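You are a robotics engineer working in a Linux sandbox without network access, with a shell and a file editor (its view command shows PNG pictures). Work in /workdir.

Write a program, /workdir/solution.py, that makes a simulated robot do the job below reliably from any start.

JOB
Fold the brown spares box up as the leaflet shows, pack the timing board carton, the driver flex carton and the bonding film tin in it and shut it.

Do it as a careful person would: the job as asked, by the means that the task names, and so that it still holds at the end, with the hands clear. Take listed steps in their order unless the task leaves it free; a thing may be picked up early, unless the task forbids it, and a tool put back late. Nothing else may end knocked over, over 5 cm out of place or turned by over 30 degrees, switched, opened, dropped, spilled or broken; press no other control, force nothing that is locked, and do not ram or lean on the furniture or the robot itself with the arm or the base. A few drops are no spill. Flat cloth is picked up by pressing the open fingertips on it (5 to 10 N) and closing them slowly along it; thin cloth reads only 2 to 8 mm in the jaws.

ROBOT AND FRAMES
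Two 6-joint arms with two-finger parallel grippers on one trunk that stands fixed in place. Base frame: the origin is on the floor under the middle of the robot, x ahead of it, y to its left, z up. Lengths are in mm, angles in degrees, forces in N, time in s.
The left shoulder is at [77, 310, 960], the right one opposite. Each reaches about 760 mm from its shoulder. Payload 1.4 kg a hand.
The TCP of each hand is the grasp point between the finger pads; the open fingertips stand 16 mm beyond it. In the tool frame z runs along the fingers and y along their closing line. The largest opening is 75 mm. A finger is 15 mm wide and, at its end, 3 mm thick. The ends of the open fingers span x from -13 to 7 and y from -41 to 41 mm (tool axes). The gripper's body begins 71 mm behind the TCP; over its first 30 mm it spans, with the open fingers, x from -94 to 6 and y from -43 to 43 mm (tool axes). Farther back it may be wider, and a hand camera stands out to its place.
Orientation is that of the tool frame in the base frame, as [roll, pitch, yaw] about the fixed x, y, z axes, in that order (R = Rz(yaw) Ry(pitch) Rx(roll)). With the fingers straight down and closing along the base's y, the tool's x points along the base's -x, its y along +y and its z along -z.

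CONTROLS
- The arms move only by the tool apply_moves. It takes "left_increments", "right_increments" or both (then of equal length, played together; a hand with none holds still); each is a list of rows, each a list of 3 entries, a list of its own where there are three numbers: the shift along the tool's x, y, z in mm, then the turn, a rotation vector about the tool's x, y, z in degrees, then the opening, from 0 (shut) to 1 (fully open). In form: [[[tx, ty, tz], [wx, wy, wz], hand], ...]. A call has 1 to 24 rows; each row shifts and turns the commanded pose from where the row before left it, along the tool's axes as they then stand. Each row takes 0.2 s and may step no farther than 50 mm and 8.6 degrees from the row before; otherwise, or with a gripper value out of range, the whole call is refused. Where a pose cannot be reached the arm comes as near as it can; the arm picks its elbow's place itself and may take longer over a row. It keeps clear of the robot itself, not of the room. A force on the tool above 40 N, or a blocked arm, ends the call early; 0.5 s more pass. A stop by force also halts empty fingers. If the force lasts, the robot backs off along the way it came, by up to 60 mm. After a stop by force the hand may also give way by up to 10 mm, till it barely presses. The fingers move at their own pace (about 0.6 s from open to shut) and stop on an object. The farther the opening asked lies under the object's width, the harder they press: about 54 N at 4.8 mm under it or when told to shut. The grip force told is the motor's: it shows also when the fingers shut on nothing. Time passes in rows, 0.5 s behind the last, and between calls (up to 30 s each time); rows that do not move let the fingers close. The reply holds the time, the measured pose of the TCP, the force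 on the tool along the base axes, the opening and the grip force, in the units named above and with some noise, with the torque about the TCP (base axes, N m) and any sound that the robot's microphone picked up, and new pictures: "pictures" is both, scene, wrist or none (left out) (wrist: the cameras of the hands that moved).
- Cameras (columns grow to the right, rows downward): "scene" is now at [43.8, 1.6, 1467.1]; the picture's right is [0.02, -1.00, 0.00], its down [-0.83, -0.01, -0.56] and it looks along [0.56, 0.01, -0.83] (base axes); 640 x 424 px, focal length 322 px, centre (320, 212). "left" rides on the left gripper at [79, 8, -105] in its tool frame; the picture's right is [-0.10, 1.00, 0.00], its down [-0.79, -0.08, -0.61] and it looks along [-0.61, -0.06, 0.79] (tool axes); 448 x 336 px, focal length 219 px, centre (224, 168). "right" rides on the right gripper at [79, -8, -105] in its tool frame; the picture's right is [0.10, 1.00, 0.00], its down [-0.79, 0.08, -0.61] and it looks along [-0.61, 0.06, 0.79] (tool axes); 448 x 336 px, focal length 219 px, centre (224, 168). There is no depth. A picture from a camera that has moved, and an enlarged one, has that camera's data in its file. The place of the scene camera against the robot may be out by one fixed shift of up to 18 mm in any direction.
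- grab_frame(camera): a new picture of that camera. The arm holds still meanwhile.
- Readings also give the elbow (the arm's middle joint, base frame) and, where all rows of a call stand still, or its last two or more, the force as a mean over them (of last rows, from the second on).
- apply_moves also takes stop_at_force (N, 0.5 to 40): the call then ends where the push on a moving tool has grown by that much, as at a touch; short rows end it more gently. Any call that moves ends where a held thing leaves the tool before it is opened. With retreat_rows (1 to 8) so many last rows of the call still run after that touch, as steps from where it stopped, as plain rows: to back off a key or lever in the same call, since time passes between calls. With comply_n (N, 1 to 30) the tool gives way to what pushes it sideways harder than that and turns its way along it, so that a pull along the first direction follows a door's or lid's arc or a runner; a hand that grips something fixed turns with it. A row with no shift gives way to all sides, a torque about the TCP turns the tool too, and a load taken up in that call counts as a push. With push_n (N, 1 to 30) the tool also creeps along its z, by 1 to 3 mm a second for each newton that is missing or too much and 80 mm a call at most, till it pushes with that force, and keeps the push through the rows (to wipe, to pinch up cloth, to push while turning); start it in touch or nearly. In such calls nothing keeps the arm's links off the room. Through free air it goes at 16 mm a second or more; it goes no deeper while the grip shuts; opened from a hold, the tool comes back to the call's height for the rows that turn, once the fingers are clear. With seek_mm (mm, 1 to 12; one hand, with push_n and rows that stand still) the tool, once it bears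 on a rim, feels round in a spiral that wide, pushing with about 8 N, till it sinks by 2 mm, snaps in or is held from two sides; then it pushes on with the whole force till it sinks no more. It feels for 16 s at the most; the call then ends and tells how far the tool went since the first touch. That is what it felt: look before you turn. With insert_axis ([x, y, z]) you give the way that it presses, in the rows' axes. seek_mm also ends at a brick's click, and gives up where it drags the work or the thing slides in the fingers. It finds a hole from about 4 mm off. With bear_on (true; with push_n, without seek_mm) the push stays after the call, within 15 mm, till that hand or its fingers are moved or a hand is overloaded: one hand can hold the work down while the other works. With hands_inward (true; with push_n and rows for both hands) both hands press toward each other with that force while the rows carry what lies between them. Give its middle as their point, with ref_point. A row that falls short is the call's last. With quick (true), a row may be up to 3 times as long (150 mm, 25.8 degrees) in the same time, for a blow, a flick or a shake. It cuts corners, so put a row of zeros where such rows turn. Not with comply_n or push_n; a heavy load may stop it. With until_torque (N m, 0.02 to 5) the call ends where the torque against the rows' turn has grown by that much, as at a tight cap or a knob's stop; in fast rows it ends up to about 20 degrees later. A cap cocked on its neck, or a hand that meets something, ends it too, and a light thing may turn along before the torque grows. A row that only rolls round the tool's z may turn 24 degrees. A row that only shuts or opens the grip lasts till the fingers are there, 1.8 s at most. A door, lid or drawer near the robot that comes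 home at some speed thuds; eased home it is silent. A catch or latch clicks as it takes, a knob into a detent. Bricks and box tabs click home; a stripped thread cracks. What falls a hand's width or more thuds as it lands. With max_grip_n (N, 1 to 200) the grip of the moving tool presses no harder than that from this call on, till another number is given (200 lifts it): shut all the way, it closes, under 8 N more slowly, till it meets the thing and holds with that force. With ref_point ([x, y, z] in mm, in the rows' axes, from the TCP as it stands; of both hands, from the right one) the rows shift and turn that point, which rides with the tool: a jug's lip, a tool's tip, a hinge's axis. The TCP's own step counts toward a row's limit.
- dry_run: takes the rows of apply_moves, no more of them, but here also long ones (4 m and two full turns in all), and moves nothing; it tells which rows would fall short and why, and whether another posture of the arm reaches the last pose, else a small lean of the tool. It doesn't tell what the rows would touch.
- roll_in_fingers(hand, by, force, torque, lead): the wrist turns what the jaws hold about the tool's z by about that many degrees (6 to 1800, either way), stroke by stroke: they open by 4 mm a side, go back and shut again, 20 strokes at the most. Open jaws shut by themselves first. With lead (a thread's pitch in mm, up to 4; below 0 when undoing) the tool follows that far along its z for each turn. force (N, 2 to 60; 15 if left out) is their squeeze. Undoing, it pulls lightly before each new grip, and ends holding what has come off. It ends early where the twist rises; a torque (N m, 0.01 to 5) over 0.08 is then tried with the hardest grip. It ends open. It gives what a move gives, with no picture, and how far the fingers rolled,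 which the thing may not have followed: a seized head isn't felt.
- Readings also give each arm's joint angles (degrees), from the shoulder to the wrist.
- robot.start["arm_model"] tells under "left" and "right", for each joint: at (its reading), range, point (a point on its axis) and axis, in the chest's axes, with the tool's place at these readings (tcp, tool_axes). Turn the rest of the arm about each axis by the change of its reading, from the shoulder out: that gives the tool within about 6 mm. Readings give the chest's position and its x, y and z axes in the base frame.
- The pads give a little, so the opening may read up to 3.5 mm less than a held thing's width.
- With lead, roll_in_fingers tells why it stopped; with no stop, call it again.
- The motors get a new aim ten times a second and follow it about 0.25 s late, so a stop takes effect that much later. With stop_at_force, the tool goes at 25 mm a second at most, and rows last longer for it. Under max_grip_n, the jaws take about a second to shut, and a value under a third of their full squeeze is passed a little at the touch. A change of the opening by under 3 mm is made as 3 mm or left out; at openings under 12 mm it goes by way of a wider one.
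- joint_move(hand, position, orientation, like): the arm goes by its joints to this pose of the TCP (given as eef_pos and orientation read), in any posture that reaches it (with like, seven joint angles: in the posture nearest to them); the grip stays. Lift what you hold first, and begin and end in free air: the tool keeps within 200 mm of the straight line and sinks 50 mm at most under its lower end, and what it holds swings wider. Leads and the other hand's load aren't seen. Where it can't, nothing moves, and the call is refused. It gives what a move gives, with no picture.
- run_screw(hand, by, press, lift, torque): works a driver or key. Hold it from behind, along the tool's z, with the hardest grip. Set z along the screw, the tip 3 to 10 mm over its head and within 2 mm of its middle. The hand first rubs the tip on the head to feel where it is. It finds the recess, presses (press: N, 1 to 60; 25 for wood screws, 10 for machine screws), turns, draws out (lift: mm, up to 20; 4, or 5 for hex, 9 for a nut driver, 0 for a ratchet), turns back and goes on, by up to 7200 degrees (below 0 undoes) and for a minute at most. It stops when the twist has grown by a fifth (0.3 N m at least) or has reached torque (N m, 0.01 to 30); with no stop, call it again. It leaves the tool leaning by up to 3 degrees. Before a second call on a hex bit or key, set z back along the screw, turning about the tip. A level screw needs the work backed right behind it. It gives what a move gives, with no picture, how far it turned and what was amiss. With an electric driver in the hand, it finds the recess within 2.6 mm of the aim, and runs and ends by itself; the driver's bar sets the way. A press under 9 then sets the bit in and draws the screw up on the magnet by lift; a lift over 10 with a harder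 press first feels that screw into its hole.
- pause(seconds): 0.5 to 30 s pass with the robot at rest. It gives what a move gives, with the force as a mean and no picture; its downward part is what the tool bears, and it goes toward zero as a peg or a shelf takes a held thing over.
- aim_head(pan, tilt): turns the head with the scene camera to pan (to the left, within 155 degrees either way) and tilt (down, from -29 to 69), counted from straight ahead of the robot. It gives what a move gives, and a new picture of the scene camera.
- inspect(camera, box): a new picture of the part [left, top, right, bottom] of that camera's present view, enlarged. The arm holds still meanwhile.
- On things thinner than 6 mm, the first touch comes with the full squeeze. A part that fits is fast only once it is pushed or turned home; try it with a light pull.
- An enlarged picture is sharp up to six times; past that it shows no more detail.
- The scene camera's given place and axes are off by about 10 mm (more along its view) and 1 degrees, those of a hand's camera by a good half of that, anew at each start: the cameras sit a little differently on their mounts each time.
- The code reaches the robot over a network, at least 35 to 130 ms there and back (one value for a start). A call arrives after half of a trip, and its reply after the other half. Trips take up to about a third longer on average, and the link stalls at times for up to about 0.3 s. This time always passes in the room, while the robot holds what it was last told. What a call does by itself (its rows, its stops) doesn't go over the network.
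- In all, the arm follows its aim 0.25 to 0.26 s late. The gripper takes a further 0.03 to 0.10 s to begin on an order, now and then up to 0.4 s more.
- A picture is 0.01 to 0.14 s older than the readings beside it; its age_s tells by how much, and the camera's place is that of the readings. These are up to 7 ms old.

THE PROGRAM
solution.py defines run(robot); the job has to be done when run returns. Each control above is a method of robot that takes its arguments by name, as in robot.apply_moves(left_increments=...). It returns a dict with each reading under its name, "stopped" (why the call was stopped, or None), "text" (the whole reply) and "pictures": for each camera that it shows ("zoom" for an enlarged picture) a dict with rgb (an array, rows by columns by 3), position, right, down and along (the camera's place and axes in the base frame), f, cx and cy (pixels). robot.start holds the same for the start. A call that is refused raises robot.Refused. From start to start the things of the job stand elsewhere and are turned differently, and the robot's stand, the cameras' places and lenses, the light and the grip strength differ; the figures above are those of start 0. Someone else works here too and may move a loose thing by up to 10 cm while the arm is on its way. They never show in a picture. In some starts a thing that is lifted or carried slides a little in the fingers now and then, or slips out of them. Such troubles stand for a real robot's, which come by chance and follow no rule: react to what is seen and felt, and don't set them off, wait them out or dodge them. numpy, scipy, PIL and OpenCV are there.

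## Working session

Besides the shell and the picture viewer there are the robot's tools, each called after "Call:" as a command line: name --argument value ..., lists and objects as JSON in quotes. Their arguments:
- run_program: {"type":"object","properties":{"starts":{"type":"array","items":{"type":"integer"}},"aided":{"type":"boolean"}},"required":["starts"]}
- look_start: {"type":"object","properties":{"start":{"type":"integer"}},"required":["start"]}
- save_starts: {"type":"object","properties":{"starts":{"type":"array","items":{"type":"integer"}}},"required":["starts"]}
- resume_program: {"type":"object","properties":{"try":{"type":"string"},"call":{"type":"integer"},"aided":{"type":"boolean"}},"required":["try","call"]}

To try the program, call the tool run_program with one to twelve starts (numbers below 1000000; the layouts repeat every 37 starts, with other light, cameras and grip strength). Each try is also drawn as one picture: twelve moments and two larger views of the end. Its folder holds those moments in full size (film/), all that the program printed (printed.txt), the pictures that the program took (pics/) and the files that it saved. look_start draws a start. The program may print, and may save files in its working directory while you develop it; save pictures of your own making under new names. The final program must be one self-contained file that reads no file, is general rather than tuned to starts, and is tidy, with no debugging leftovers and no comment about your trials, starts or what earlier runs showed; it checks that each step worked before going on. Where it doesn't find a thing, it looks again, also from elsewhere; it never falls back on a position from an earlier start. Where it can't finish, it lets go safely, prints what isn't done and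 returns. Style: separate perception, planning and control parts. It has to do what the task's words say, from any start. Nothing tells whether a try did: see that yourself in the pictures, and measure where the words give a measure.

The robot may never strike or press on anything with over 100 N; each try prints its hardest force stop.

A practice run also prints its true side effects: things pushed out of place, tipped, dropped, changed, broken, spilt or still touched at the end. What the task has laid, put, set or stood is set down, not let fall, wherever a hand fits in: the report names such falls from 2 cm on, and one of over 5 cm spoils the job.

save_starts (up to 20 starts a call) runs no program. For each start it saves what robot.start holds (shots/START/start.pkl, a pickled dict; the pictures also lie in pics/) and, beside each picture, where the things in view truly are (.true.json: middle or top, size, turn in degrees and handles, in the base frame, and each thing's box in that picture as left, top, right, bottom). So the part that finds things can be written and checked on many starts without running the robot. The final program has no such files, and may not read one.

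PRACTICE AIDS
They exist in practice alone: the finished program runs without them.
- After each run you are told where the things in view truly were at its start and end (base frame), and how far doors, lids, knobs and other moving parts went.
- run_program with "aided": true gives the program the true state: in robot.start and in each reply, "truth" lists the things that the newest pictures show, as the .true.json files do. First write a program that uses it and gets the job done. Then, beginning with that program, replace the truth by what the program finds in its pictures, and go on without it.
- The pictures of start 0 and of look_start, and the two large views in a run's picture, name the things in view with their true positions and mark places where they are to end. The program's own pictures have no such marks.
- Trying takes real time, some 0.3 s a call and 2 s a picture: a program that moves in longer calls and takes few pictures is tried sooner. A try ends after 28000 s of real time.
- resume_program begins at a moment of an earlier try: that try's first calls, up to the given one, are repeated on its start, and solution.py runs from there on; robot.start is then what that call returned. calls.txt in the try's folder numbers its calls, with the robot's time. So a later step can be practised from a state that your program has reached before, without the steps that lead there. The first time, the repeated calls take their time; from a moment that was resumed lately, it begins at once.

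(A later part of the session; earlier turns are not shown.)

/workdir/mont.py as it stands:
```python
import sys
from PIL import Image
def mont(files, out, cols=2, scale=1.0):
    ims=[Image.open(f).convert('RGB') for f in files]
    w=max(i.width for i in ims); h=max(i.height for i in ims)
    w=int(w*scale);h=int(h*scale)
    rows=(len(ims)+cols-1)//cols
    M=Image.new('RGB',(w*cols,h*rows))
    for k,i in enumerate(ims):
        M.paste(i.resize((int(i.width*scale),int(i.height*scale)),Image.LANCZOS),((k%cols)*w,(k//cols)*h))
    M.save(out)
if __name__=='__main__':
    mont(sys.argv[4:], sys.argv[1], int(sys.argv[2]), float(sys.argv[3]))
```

View /workdir/tmp/a.png

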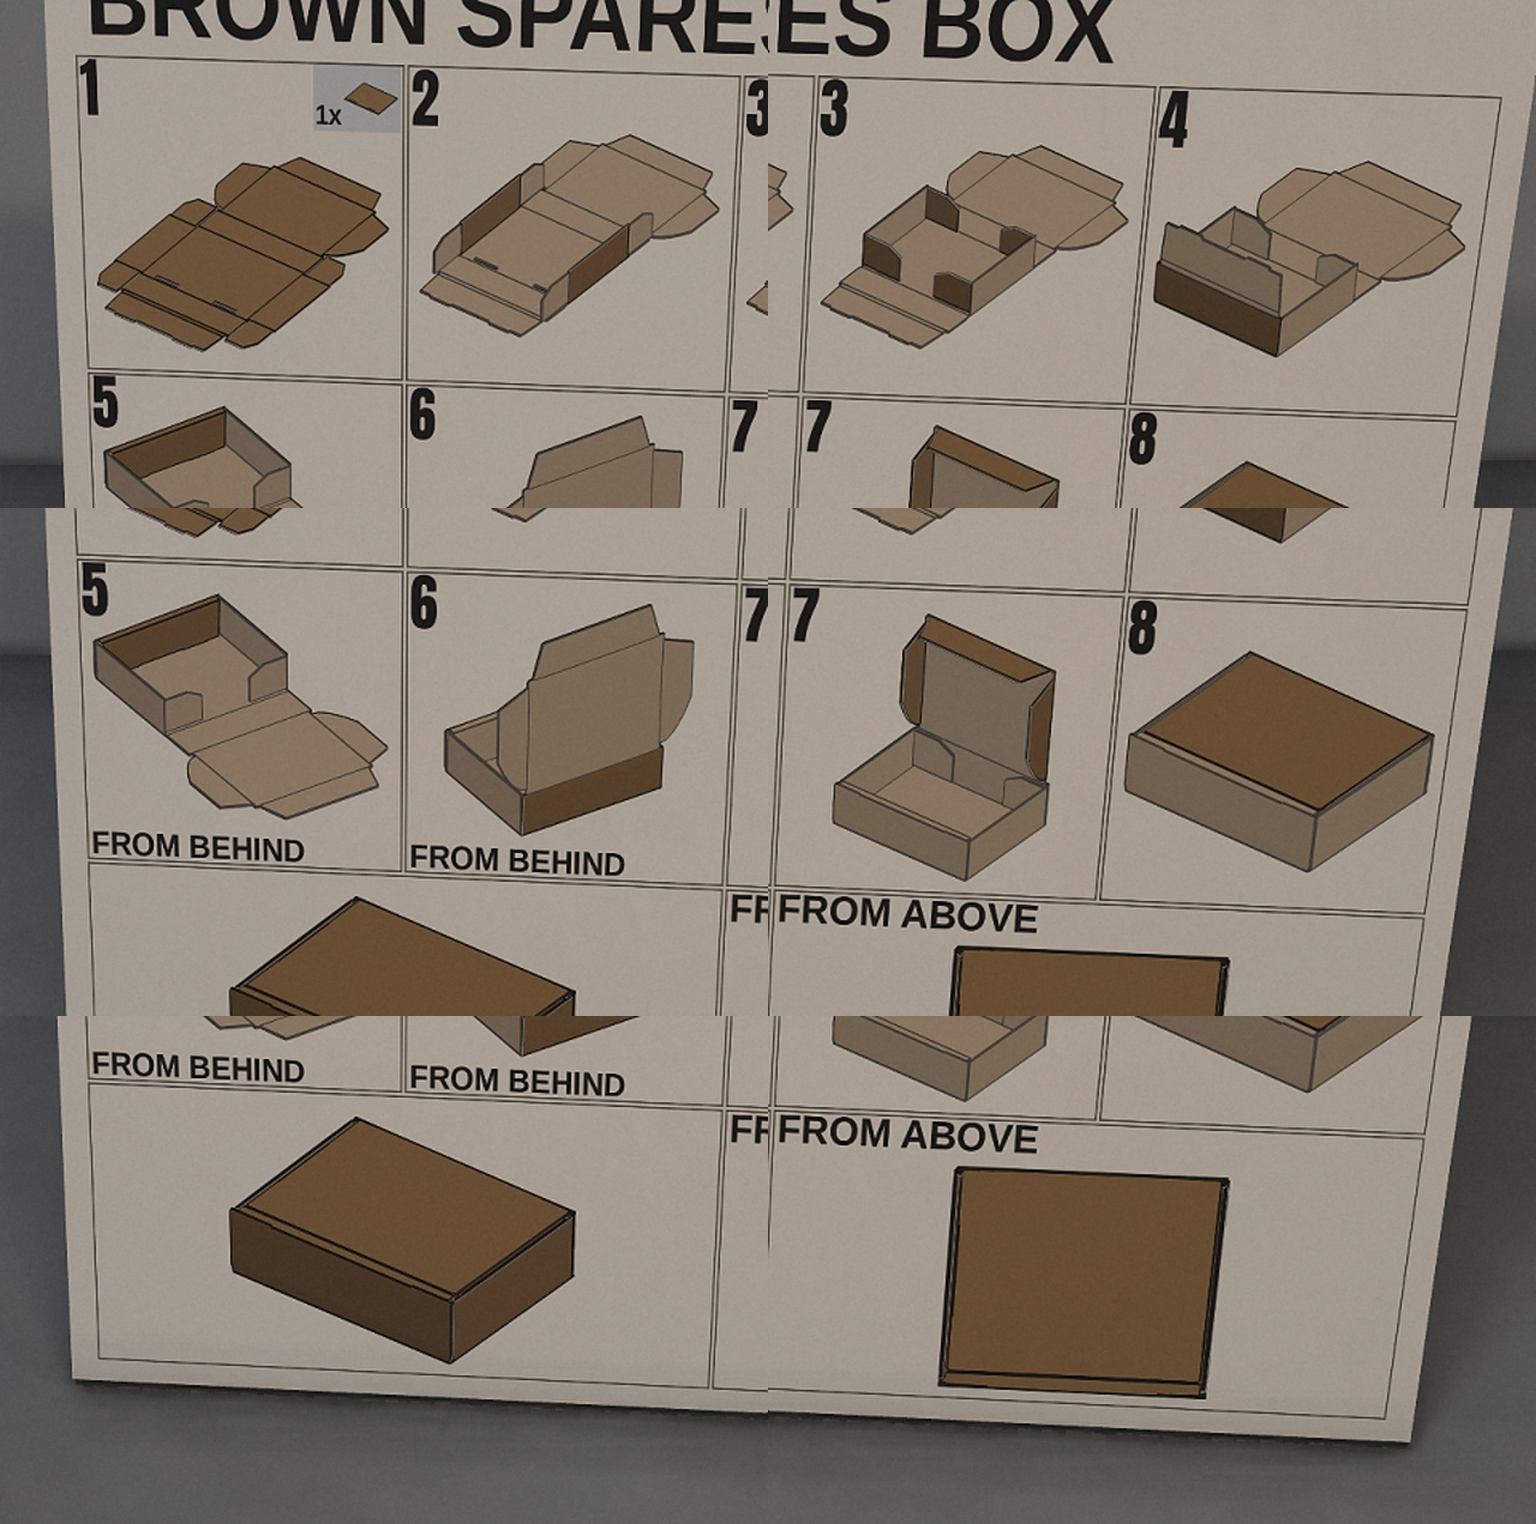

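View /workdir/tmp/b.png

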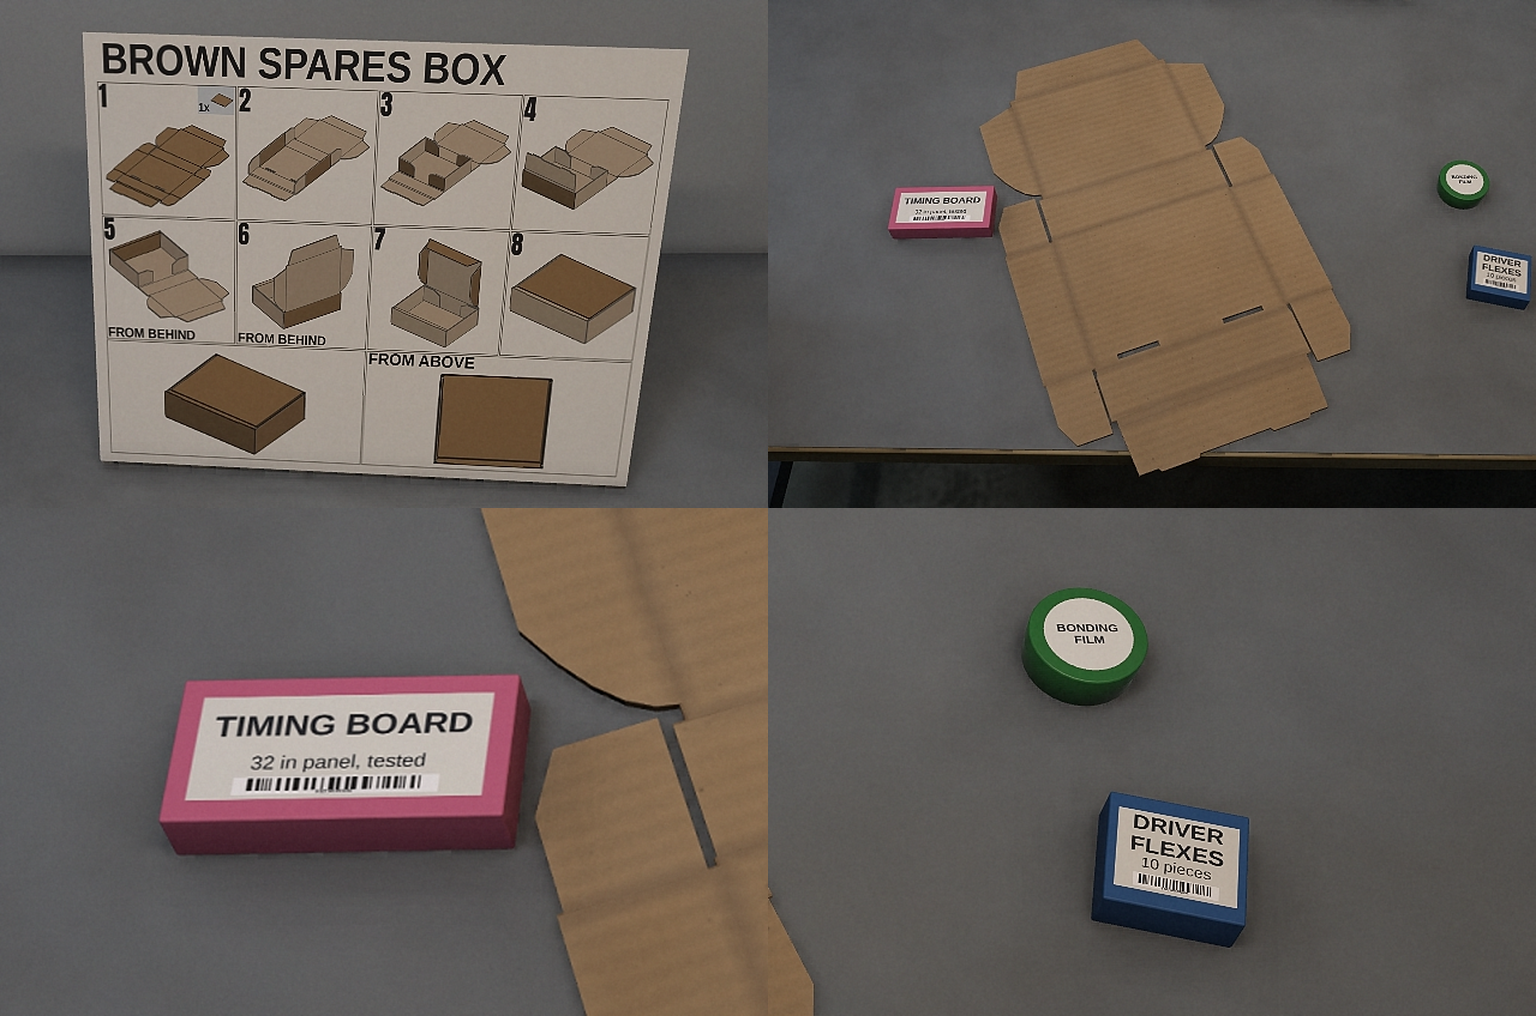

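```bash
cd /workdir && python3 - <<'EOF'
import pickle, json
from PIL import Image
import numpy as np
for s in range(20):
    d=pickle.load(open(f'shots/{s}/start.pkl','rb'))
    Image.fromarray(d['pictures']['scene']['rgb']).save(f'tmp/s{s:02d}.png')
    t=json.load(open(f'shots/{s}/pics/000_scene.true.json'))['things']
    print(s, d['pictures']['scene']['position'], d['pictures']['scene']['f'], d['head pan, tilt'], d['chest position'], d['left_eef_pos'], d['right_eef_pos'])
    for x in t:
        if 'moves' in x: continue
        print('    ',x['name'], x.get('centre',x.get('top')), x['size'], x['yaw'])
    print('    ', [x['name'][17:] for x in t if 'moves' in x])
EOF
python3 mont.py tmp/a.png 3 1 tmp/s0[0-8].png; python3 mont.py tmp/b.png 3 1 tmp/s09.png tmp/s1*.png
```

```text
0 [  43.8    1.6 1467.1] 322.5 [1.0, 55.8] [0.0, -0.2, 960.0] [272.4, 446.4, 980.5] [251.0, -478.6, 982.3]
     brown spares box [442.0, 23.0, 741.0] [173.0, 138.0, 3.0] -69.0
     timing board carton [501.0, 230.0, 749.0] [92.0, 46.0, 18.0] -88.0
     brown spares box inside [444.0, 23.0, 743.0] [146.0, 101.0] -69.0
     driver flex carton [436.0, -268.0, 749.0] [50.0, 46.0, 18.0] -103.0
     bonding film tin [534.0, -252.0, 749.0] [46.0, 46.0, 18.0] -90.0
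     ['left side', 'left front ear', 'left back ear']
1 [  33.1  -10.1 1458. ] 241.6 [-7.2, 62.1] [0.1, 0.0, 959.9] [266.3, 68.3, 982.0] [305.3, -135.3, 992.4]
     brown spares box [379.0, -12.0, 741.0] [173.0, 138.0, 3.0] -109.0
     timing board carton [462.0, 298.0, 749.0] [92.0, 46.0, 18.0] -92.0
     brown spares box inside [381.0, -12.0, 743.0] [146.0, 101.0] -109.0
     driver flex carton [338.0, -260.0, 749.0] [50.0, 46.0, 18.0] -70.0
     bonding film tin [502.0, -273.0, 749.0] [46.0, 46.0, 18.0] -72.0
     ['inner wall', 'wall top', 'front wall', 'left front ear', 'right side', 'right front ear', 'right back ear', 'left side', 'back wall', 'right lid wing', 'left back ear']
2 [  25.8    1.7 1452. ] 307.7 [1.4, 66.6] [0.0, -0.0, 960.1] [312.8, 245.9, 952.5] [268.9, -39.5, 993.2]
     brown spares box [317.0, 114.0, 741.0] [173.0, 138.0, 3.0] -81.0
     timing board carton [360.0, 317.0, 749.0] [92.0, 46.0, 18.0] -86.0
     brown spares box inside [319.0, 115.0, 743.0] [146.0, 101.0] -81.0
     driver flex carton [253.0, -154.0, 749.0] [50.0, 46.0, 18.0] -65.0
     bonding film tin [406.0, -155.0, 749.0] [46.0, 46.0, 18.0] -72.0
     ['left side', 'left back ear', 'left front ear', 'right front ear', 'back wall', 'right side', 'left lid wing', 'front wall', 'wall top', 'lid', 'inner wall']
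3 [  33.9   17.4 1459.6] 257.5 [12.3, 60.9] [-0.1, 0.1, 960.0] [310.0, 245.1, 1019.7] [273.2, -28.0, 952.6]
     brown spares box [407.0, 166.0, 741.0] [173.0, 138.0, 3.0] -100.0
     timing board carton [461.0, 406.0, 749.0] [92.0, 46.0, 18.0] 76.0
     brown spares box inside [409.0, 166.0, 743.0] [146.0, 101.0] -100.0
     driver flex carton [338.0, -117.0, 749.0] [50.0, 46.0, 18.0] -95.0
     bonding film tin [478.0, -114.0, 749.0] [46.0, 46.0, 18.0] -91.0
     ['right front ear', 'right side', 'left front ear', 'wall top', 'front wall', 'inner wall', 'left side', 'right back ear', 'left back ear', 'back wall', 'right lid wing']
4 [  41.3   23.8 1467.9] 243.7 [15.3, 55.4] [-0.0, 0.0, 960.0] [293.8, 159.2, 1019.3] [288.1, -422.8, 952.7]
     brown spares box [348.0, 131.0, 741.0] [173.0, 138.0, 3.0] -126.0
     timing board carton [395.0, 363.0, 749.0] [92.0, 46.0, 18.0] -85.0
     brown spares box inside [350.0, 130.0, 743.0] [146.0, 101.0] -126.0
     driver flex carton [351.0, -154.0, 749.0] [50.0, 46.0, 18.0] -127.0
     bonding film tin [448.0, -160.0, 749.0] [46.0, 46.0, 18.0] -64.0
     ['front wall', 'wall top', 'inner wall', 'right front ear', 'right side', 'left front ear', 'left side', 'back wall', 'right back ear', 'left back ear', 'lid']
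5 [  36.1   -8.9 1460.3] 327.8 [-6.2, 60.4] [0.0, -0.1, 960.0] [269.3, 36.9, 989.3] [281.9, -178.7, 1020.5]
     brown spares box [351.0, 27.0, 741.0] [173.0, 138.0, 3.0] -99.0
     timing board carton [399.0, 249.0, 749.0] [92.0, 46.0, 18.0] -89.0
     brown spares box inside [352.0, 27.0, 743.0] [146.0, 101.0] -99.0
     driver flex carton [311.0, -301.0, 749.0] [50.0, 46.0, 18.0] -111.0
     bonding film tin [433.0, -314.0, 749.0] [46.0, 46.0, 18.0] -80.0
     ['front wall', 'wall top', 'inner wall', 'right front ear', 'left front ear', 'right side', 'left side', 'back wall', 'right back ear', 'left back ear', 'lid']
6 [  32.6   12.  1457.8] 300.3 [8.7, 62.2] [0.0, 0.1, 960.0] [338.8, 207.5, 953.2] [283.2, -429.2, 985.0]
     brown spares box [489.0, 118.0, 741.0] [173.0, 138.0, 3.0] -54.0
     timing board carton [504.0, 372.0, 749.0] [92.0, 46.0, 18.0] -84.0
     brown spares box inside [490.0, 119.0, 743.0] [146.0, 101.0] -54.0
     driver flex carton [429.0, -100.0, 749.0] [50.0, 46.0, 18.0] -99.0
     bonding film tin [548.0, -117.0, 749.0] [46.0, 46.0, 18.0] -87.0
     ['left front ear', 'left side', 'front wall', 'left back ear', 'wall top', 'inner wall', 'back wall', 'left lid wing', 'right front ear', 'right side', 'lid']
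7 [  31.9    3.1 1456.5] 332.8 [2.3, 63.2] [0.1, -0.0, 960.0] [319.0, 103.4, 954.3] [302.7, -139.7, 1008.1]
     brown spares box [457.0, 12.0, 741.0] [173.0, 138.0, 3.0] 97.0
     timing board carton [408.0, 247.0, 749.0] [92.0, 46.0, 18.0] -86.0
     brown spares box inside [456.0, 12.0, 743.0] [146.0, 101.0] 97.0
     driver flex carton [314.0, -265.0, 749.0] [50.0, 46.0, 18.0] -67.0
     bonding film tin [462.0, -260.0, 749.0] [46.0, 46.0, 18.0] -99.0
     ['right back ear', 'right lid wing', 'back wall', 'lid', 'right side', 'left lid wing', 'lid flap', 'left back ear', 'right front ear', 'left side', 'front wall']
8 [  50.5   11.4 1475.4] 270.9 [6.7, 50.8] [0.2, -0.0, 960.0] [329.8, 216.4, 953.8] [286.2, -423.3, 950.2]
     brown spares box [494.0, 120.0, 741.0] [173.0, 138.0, 3.0] 98.0
     timing board carton [452.0, 377.0, 749.0] [92.0, 46.0, 18.0] -88.0
     brown spares box inside [493.0, 120.0, 743.0] [146.0, 101.0] 98.0
     driver flex carton [379.0, -96.0, 749.0] [50.0, 46.0, 18.0] -82.0
     bonding film tin [482.0, -89.0, 749.0] [46.0, 46.0, 18.0] -82.0
     ['right lid wing', 'right back ear', 'lid', 'back wall', 'right side', 'lid flap', 'left lid wing', 'left back ear', 'right front ear', 'front wall', 'left side']
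9 [  29.7    8.6 1455.2] 283.1 [6.4, 64.1] [0.0, -0.1, 960.0] [305.6, 122.6, 953.5] [293.0, -159.2, 1009.1]
     brown spares box [358.0, 32.0, 741.0] [173.0, 138.0, 3.0] -69.0
     timing board carton [436.0, 287.0, 749.0] [92.0, 46.0, 18.0] -87.0
     brown spares box inside [360.0, 33.0, 743.0] [146.0, 101.0] -69.0
     driver flex carton [341.0, -256.0, 749.0] [50.0, 46.0, 18.0] -72.0
     bonding film tin [498.0, -253.0, 749.0] [46.0, 46.0, 18.0] -97.0
     ['left side', 'left front ear', 'left back ear', 'front wall', 'wall top', 'back wall', 'inner wall', 'right front ear', 'left lid wing', 'right side', 'lid']
10 [  34.3    3.1 1458.5] 312.4 [2.2, 61.7] [0.1, -0.1, 959.9] [344.0, 189.4, 954.8] [318.5, -96.1, 954.2]
     brown spares box [398.0, 56.0, 741.0] [173.0, 138.0, 3.0] -127.0
     timing board carton [432.0, 298.0, 749.0] [92.0, 46.0, 18.0] -89.0
     brown spares box inside [400.0, 55.0, 743.0] [146.0, 101.0] -127.0
     driver flex carton [383.0, -197.0, 749.0] [50.0, 46.0, 18.0] -88.0
     bonding film tin [513.0, -214.0, 749.0] [46.0, 46.0, 18.0] -84.0
     ['left front ear', 'right side', 'wall top', 'inner wall', 'front wall', 'right back ear', 'left side', 'right front ear', 'right lid wing', 'back wall', 'left back ear']
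11 [  29.    19.1 1456.1] 263.9 [14.3, 63.5] [-0.0, -0.0, 960.1] [309.8, 123.8, 989.3] [320.0, -93.0, 953.2]
     brown spares box [467.0, 71.0, 741.0] [173.0, 138.0, 3.0] -112.0
     timing board carton [461.0, 268.0, 749.0] [92.0, 46.0, 18.0] -82.0
     brown spares box inside [469.0, 70.0, 743.0] [146.0, 101.0] -112.0
     driver flex carton [386.0, -191.0, 749.0] [50.0, 46.0, 18.0] -118.0
     bonding film tin [488.0, -205.0, 749.0] [46.0, 46.0, 18.0] -110.0
     ['right front ear', 'right side', 'inner wall', 'wall top', 'front wall', 'left front ear', 'right back ear', 'left side', 'back wall', 'right lid wing', 'left back ear']
12 [  34.9   -9.7 1459.4] 310.6 [-6.8, 61.0] [-0.0, 0.1, 959.9] [314.8, 106.6, 953.8] [252.4, -474.4, 983.5]
     brown spares box [407.0, 56.0, 741.0] [173.0, 138.0, 3.0] -94.0
     timing board carton [461.0, 271.0, 749.0] [92.0, 46.0, 18.0] -92.0
     brown spares box inside [408.0, 56.0, 743.0] [146.0, 101.0] -94.0
     driver flex carton [341.0, -255.0, 749.0] [50.0, 46.0, 18.0] -70.0
     bonding film tin [511.0, -257.0, 749.0] [46.0, 46.0, 18.0] -98.0
     ['front wall', 'wall top', 'inner wall', 'left front ear', 'left side', 'right front ear', 'right side', 'back wall', 'left back ear', 'right back ear', 'lid']
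13 [  37.4   17.1 1462.6] 244.6 [11.6, 58.8] [-0.0, -0.0, 960.0] [302.4, 137.9, 953.1] [359.6, -160.7, 953.1]
     brown spares box [482.0, 83.0, 741.0] [173.0, 138.0, 3.0] -76.0
     timing board carton [498.0, 300.0, 749.0] [92.0, 46.0, 18.0] -91.0
     brown spares box inside [484.0, 83.0, 743.0] [146.0, 101.0] -76.0
     driver flex carton [442.0, -224.0, 749.0] [50.0, 46.0, 18.0] -98.0
     bonding film tin [543.0, -211.0, 749.0] [46.0, 46.0, 18.0] -90.0
     ['left front ear', 'inner wall', 'wall top', 'front wall', 'right front ear', 'left side', 'right side', 'left back ear', 'back wall', 'right back ear', 'left lid wing']
14 [  32.8   12.7 1458. ] 254.6 [9.2, 62.0] [-0.2, 0.0, 960.1] [335.1, 209.9, 952.8] [280.8, -430.5, 950.3]
     brown spares box [464.0, 73.0, 741.0] [173.0, 138.0, 3.0] -88.0
     timing board carton [464.0, 425.0, 749.0] [92.0, 46.0, 18.0] -92.0
     brown spares box inside [466.0, 73.0, 743.0] [146.0, 101.0] -88.0
     driver flex carton [352.0, -114.0, 749.0] [50.0, 46.0, 18.0] -96.0
     bonding film tin [493.0, -120.0, 749.0] [46.0, 46.0, 18.0] -85.0
     ['left front ear', 'left side', 'wall top', 'inner wall', 'front wall', 'left back ear', 'right front ear', 'back wall', 'right side', 'left lid wing', 'right back ear']
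15 [  26.6    2.4 1452.5] 246.2 [1.9, 66.2] [0.1, 0.1, 960.0] [340.3, 195.4, 952.9] [253.0, -100.4, 1022.7]
     brown spares box [364.0, 15.0, 741.0] [173.0, 138.0, 3.0] -115.0
     timing board carton [358.0, 327.0, 749.0] [92.0, 46.0, 18.0] 93.0
     brown spares box inside [365.0, 15.0, 743.0] [146.0, 101.0] -115.0
     driver flex carton [248.0, -142.0, 749.0] [50.0, 46.0, 18.0] -71.0
     bonding film tin [378.0, -175.0, 749.0] [46.0, 46.0, 18.0] -90.0
     ['left front ear', 'left side', 'front wall', 'wall top', 'inner wall', 'left back ear', 'right side', 'right front ear', 'right back ear', 'back wall', 'left lid wing']
16 [  35.1    2.2 1459.1] 244.2 [1.5, 61.3] [-0.1, -0.1, 960.1] [355.8, 177.5, 953.4] [264.3, -76.2, 1002.6]
     brown spares box [416.0, 112.0, 741.0] [173.0, 138.0, 3.0] -110.0
     timing board carton [460.0, 344.0, 749.0] [92.0, 46.0, 18.0] -102.0
     brown spares box inside [418.0, 112.0, 743.0] [146.0, 101.0] -110.0
     driver flex carton [354.0, -144.0, 749.0] [50.0, 46.0, 18.0] -82.0
     bonding film tin [508.0, -139.0, 749.0] [46.0, 46.0, 18.0] -98.0
     ['front wall', 'wall top', 'left front ear', 'inner wall', 'left side', 'right front ear', 'right side', 'back wall', 'left back ear', 'right back ear', 'lid']
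17 [  33.1   -8.3 1457.9] 261.2 [-6.0, 62.2] [-0.0, -0.1, 960.1] [261.5, 75.5, 1015.8] [311.4, -124.9, 976.0]
     brown spares box [458.0, 55.0, 741.0] [173.0, 138.0, 3.0] 93.0
     timing board carton [395.0, 266.0, 749.0] [92.0, 46.0, 18.0] -86.0
     brown spares box inside [456.0, 55.0, 743.0] [146.0, 101.0] 93.0
     driver flex carton [290.0, -258.0, 749.0] [50.0, 46.0, 18.0] -98.0
     bonding film tin [463.0, -266.0, 749.0] [46.0, 46.0, 18.0] -96.0
     ['left lid wing', 'left back ear', 'lid', 'lid flap', 'right lid wing', 'left side', 'back wall', 'right back ear', 'right side', 'left front ear', 'front wall']
18 [  38.8   49.7 1476.9] 260.2 [30.4, 49.9] [0.0, 0.1, 960.0] [287.3, 171.3, 986.3] [324.2, -87.4, 953.6]
     brown spares box [490.0, 150.0, 741.0] [173.0, 138.0, 3.0] -57.0
     timing board carton [514.0, 392.0, 749.0] [92.0, 46.0, 18.0] -87.0
     brown spares box inside [491.0, 150.0, 743.0] [146.0, 101.0] -57.0
     driver flex carton [422.0, -103.0, 749.0] [50.0, 46.0, 18.0] -93.0
     bonding film tin [532.0, -125.0, 749.0] [46.0, 46.0, 18.0] -71.0
     ['left front ear', 'inner wall', 'right front ear', 'wall top', 'front wall', 'left side', 'right side', 'left back ear', 'back wall', 'right back ear', 'left lid wing']
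19 [  31.1   16.7 1457.2] 309.6 [12.3, 62.6] [0.1, -0.2, 960.1] [294.0, 158.5, 994.7] [324.6, -82.8, 954.3]
     brown spares box [382.0, 76.0, 741.0] [173.0, 138.0, 3.0] -124.0
     timing board carton [459.0, 308.0, 749.0] [92.0, 46.0, 18.0] -86.0
     brown spares box inside [383.0, 75.0, 743.0] [146.0, 101.0] -124.0
     driver flex carton [348.0, -198.0, 749.0] [50.0, 46.0, 18.0] -96.0
     bonding film tin [510.0, -219.0, 749.0] [46.0, 46.0, 18.0] -83.0
     ['right back ear', 'right side', 'wall top', 'inner wall', 'front wall', 'right lid wing', 'right front ear', 'left front ear', 'back wall', 'left side', 'lid']
```

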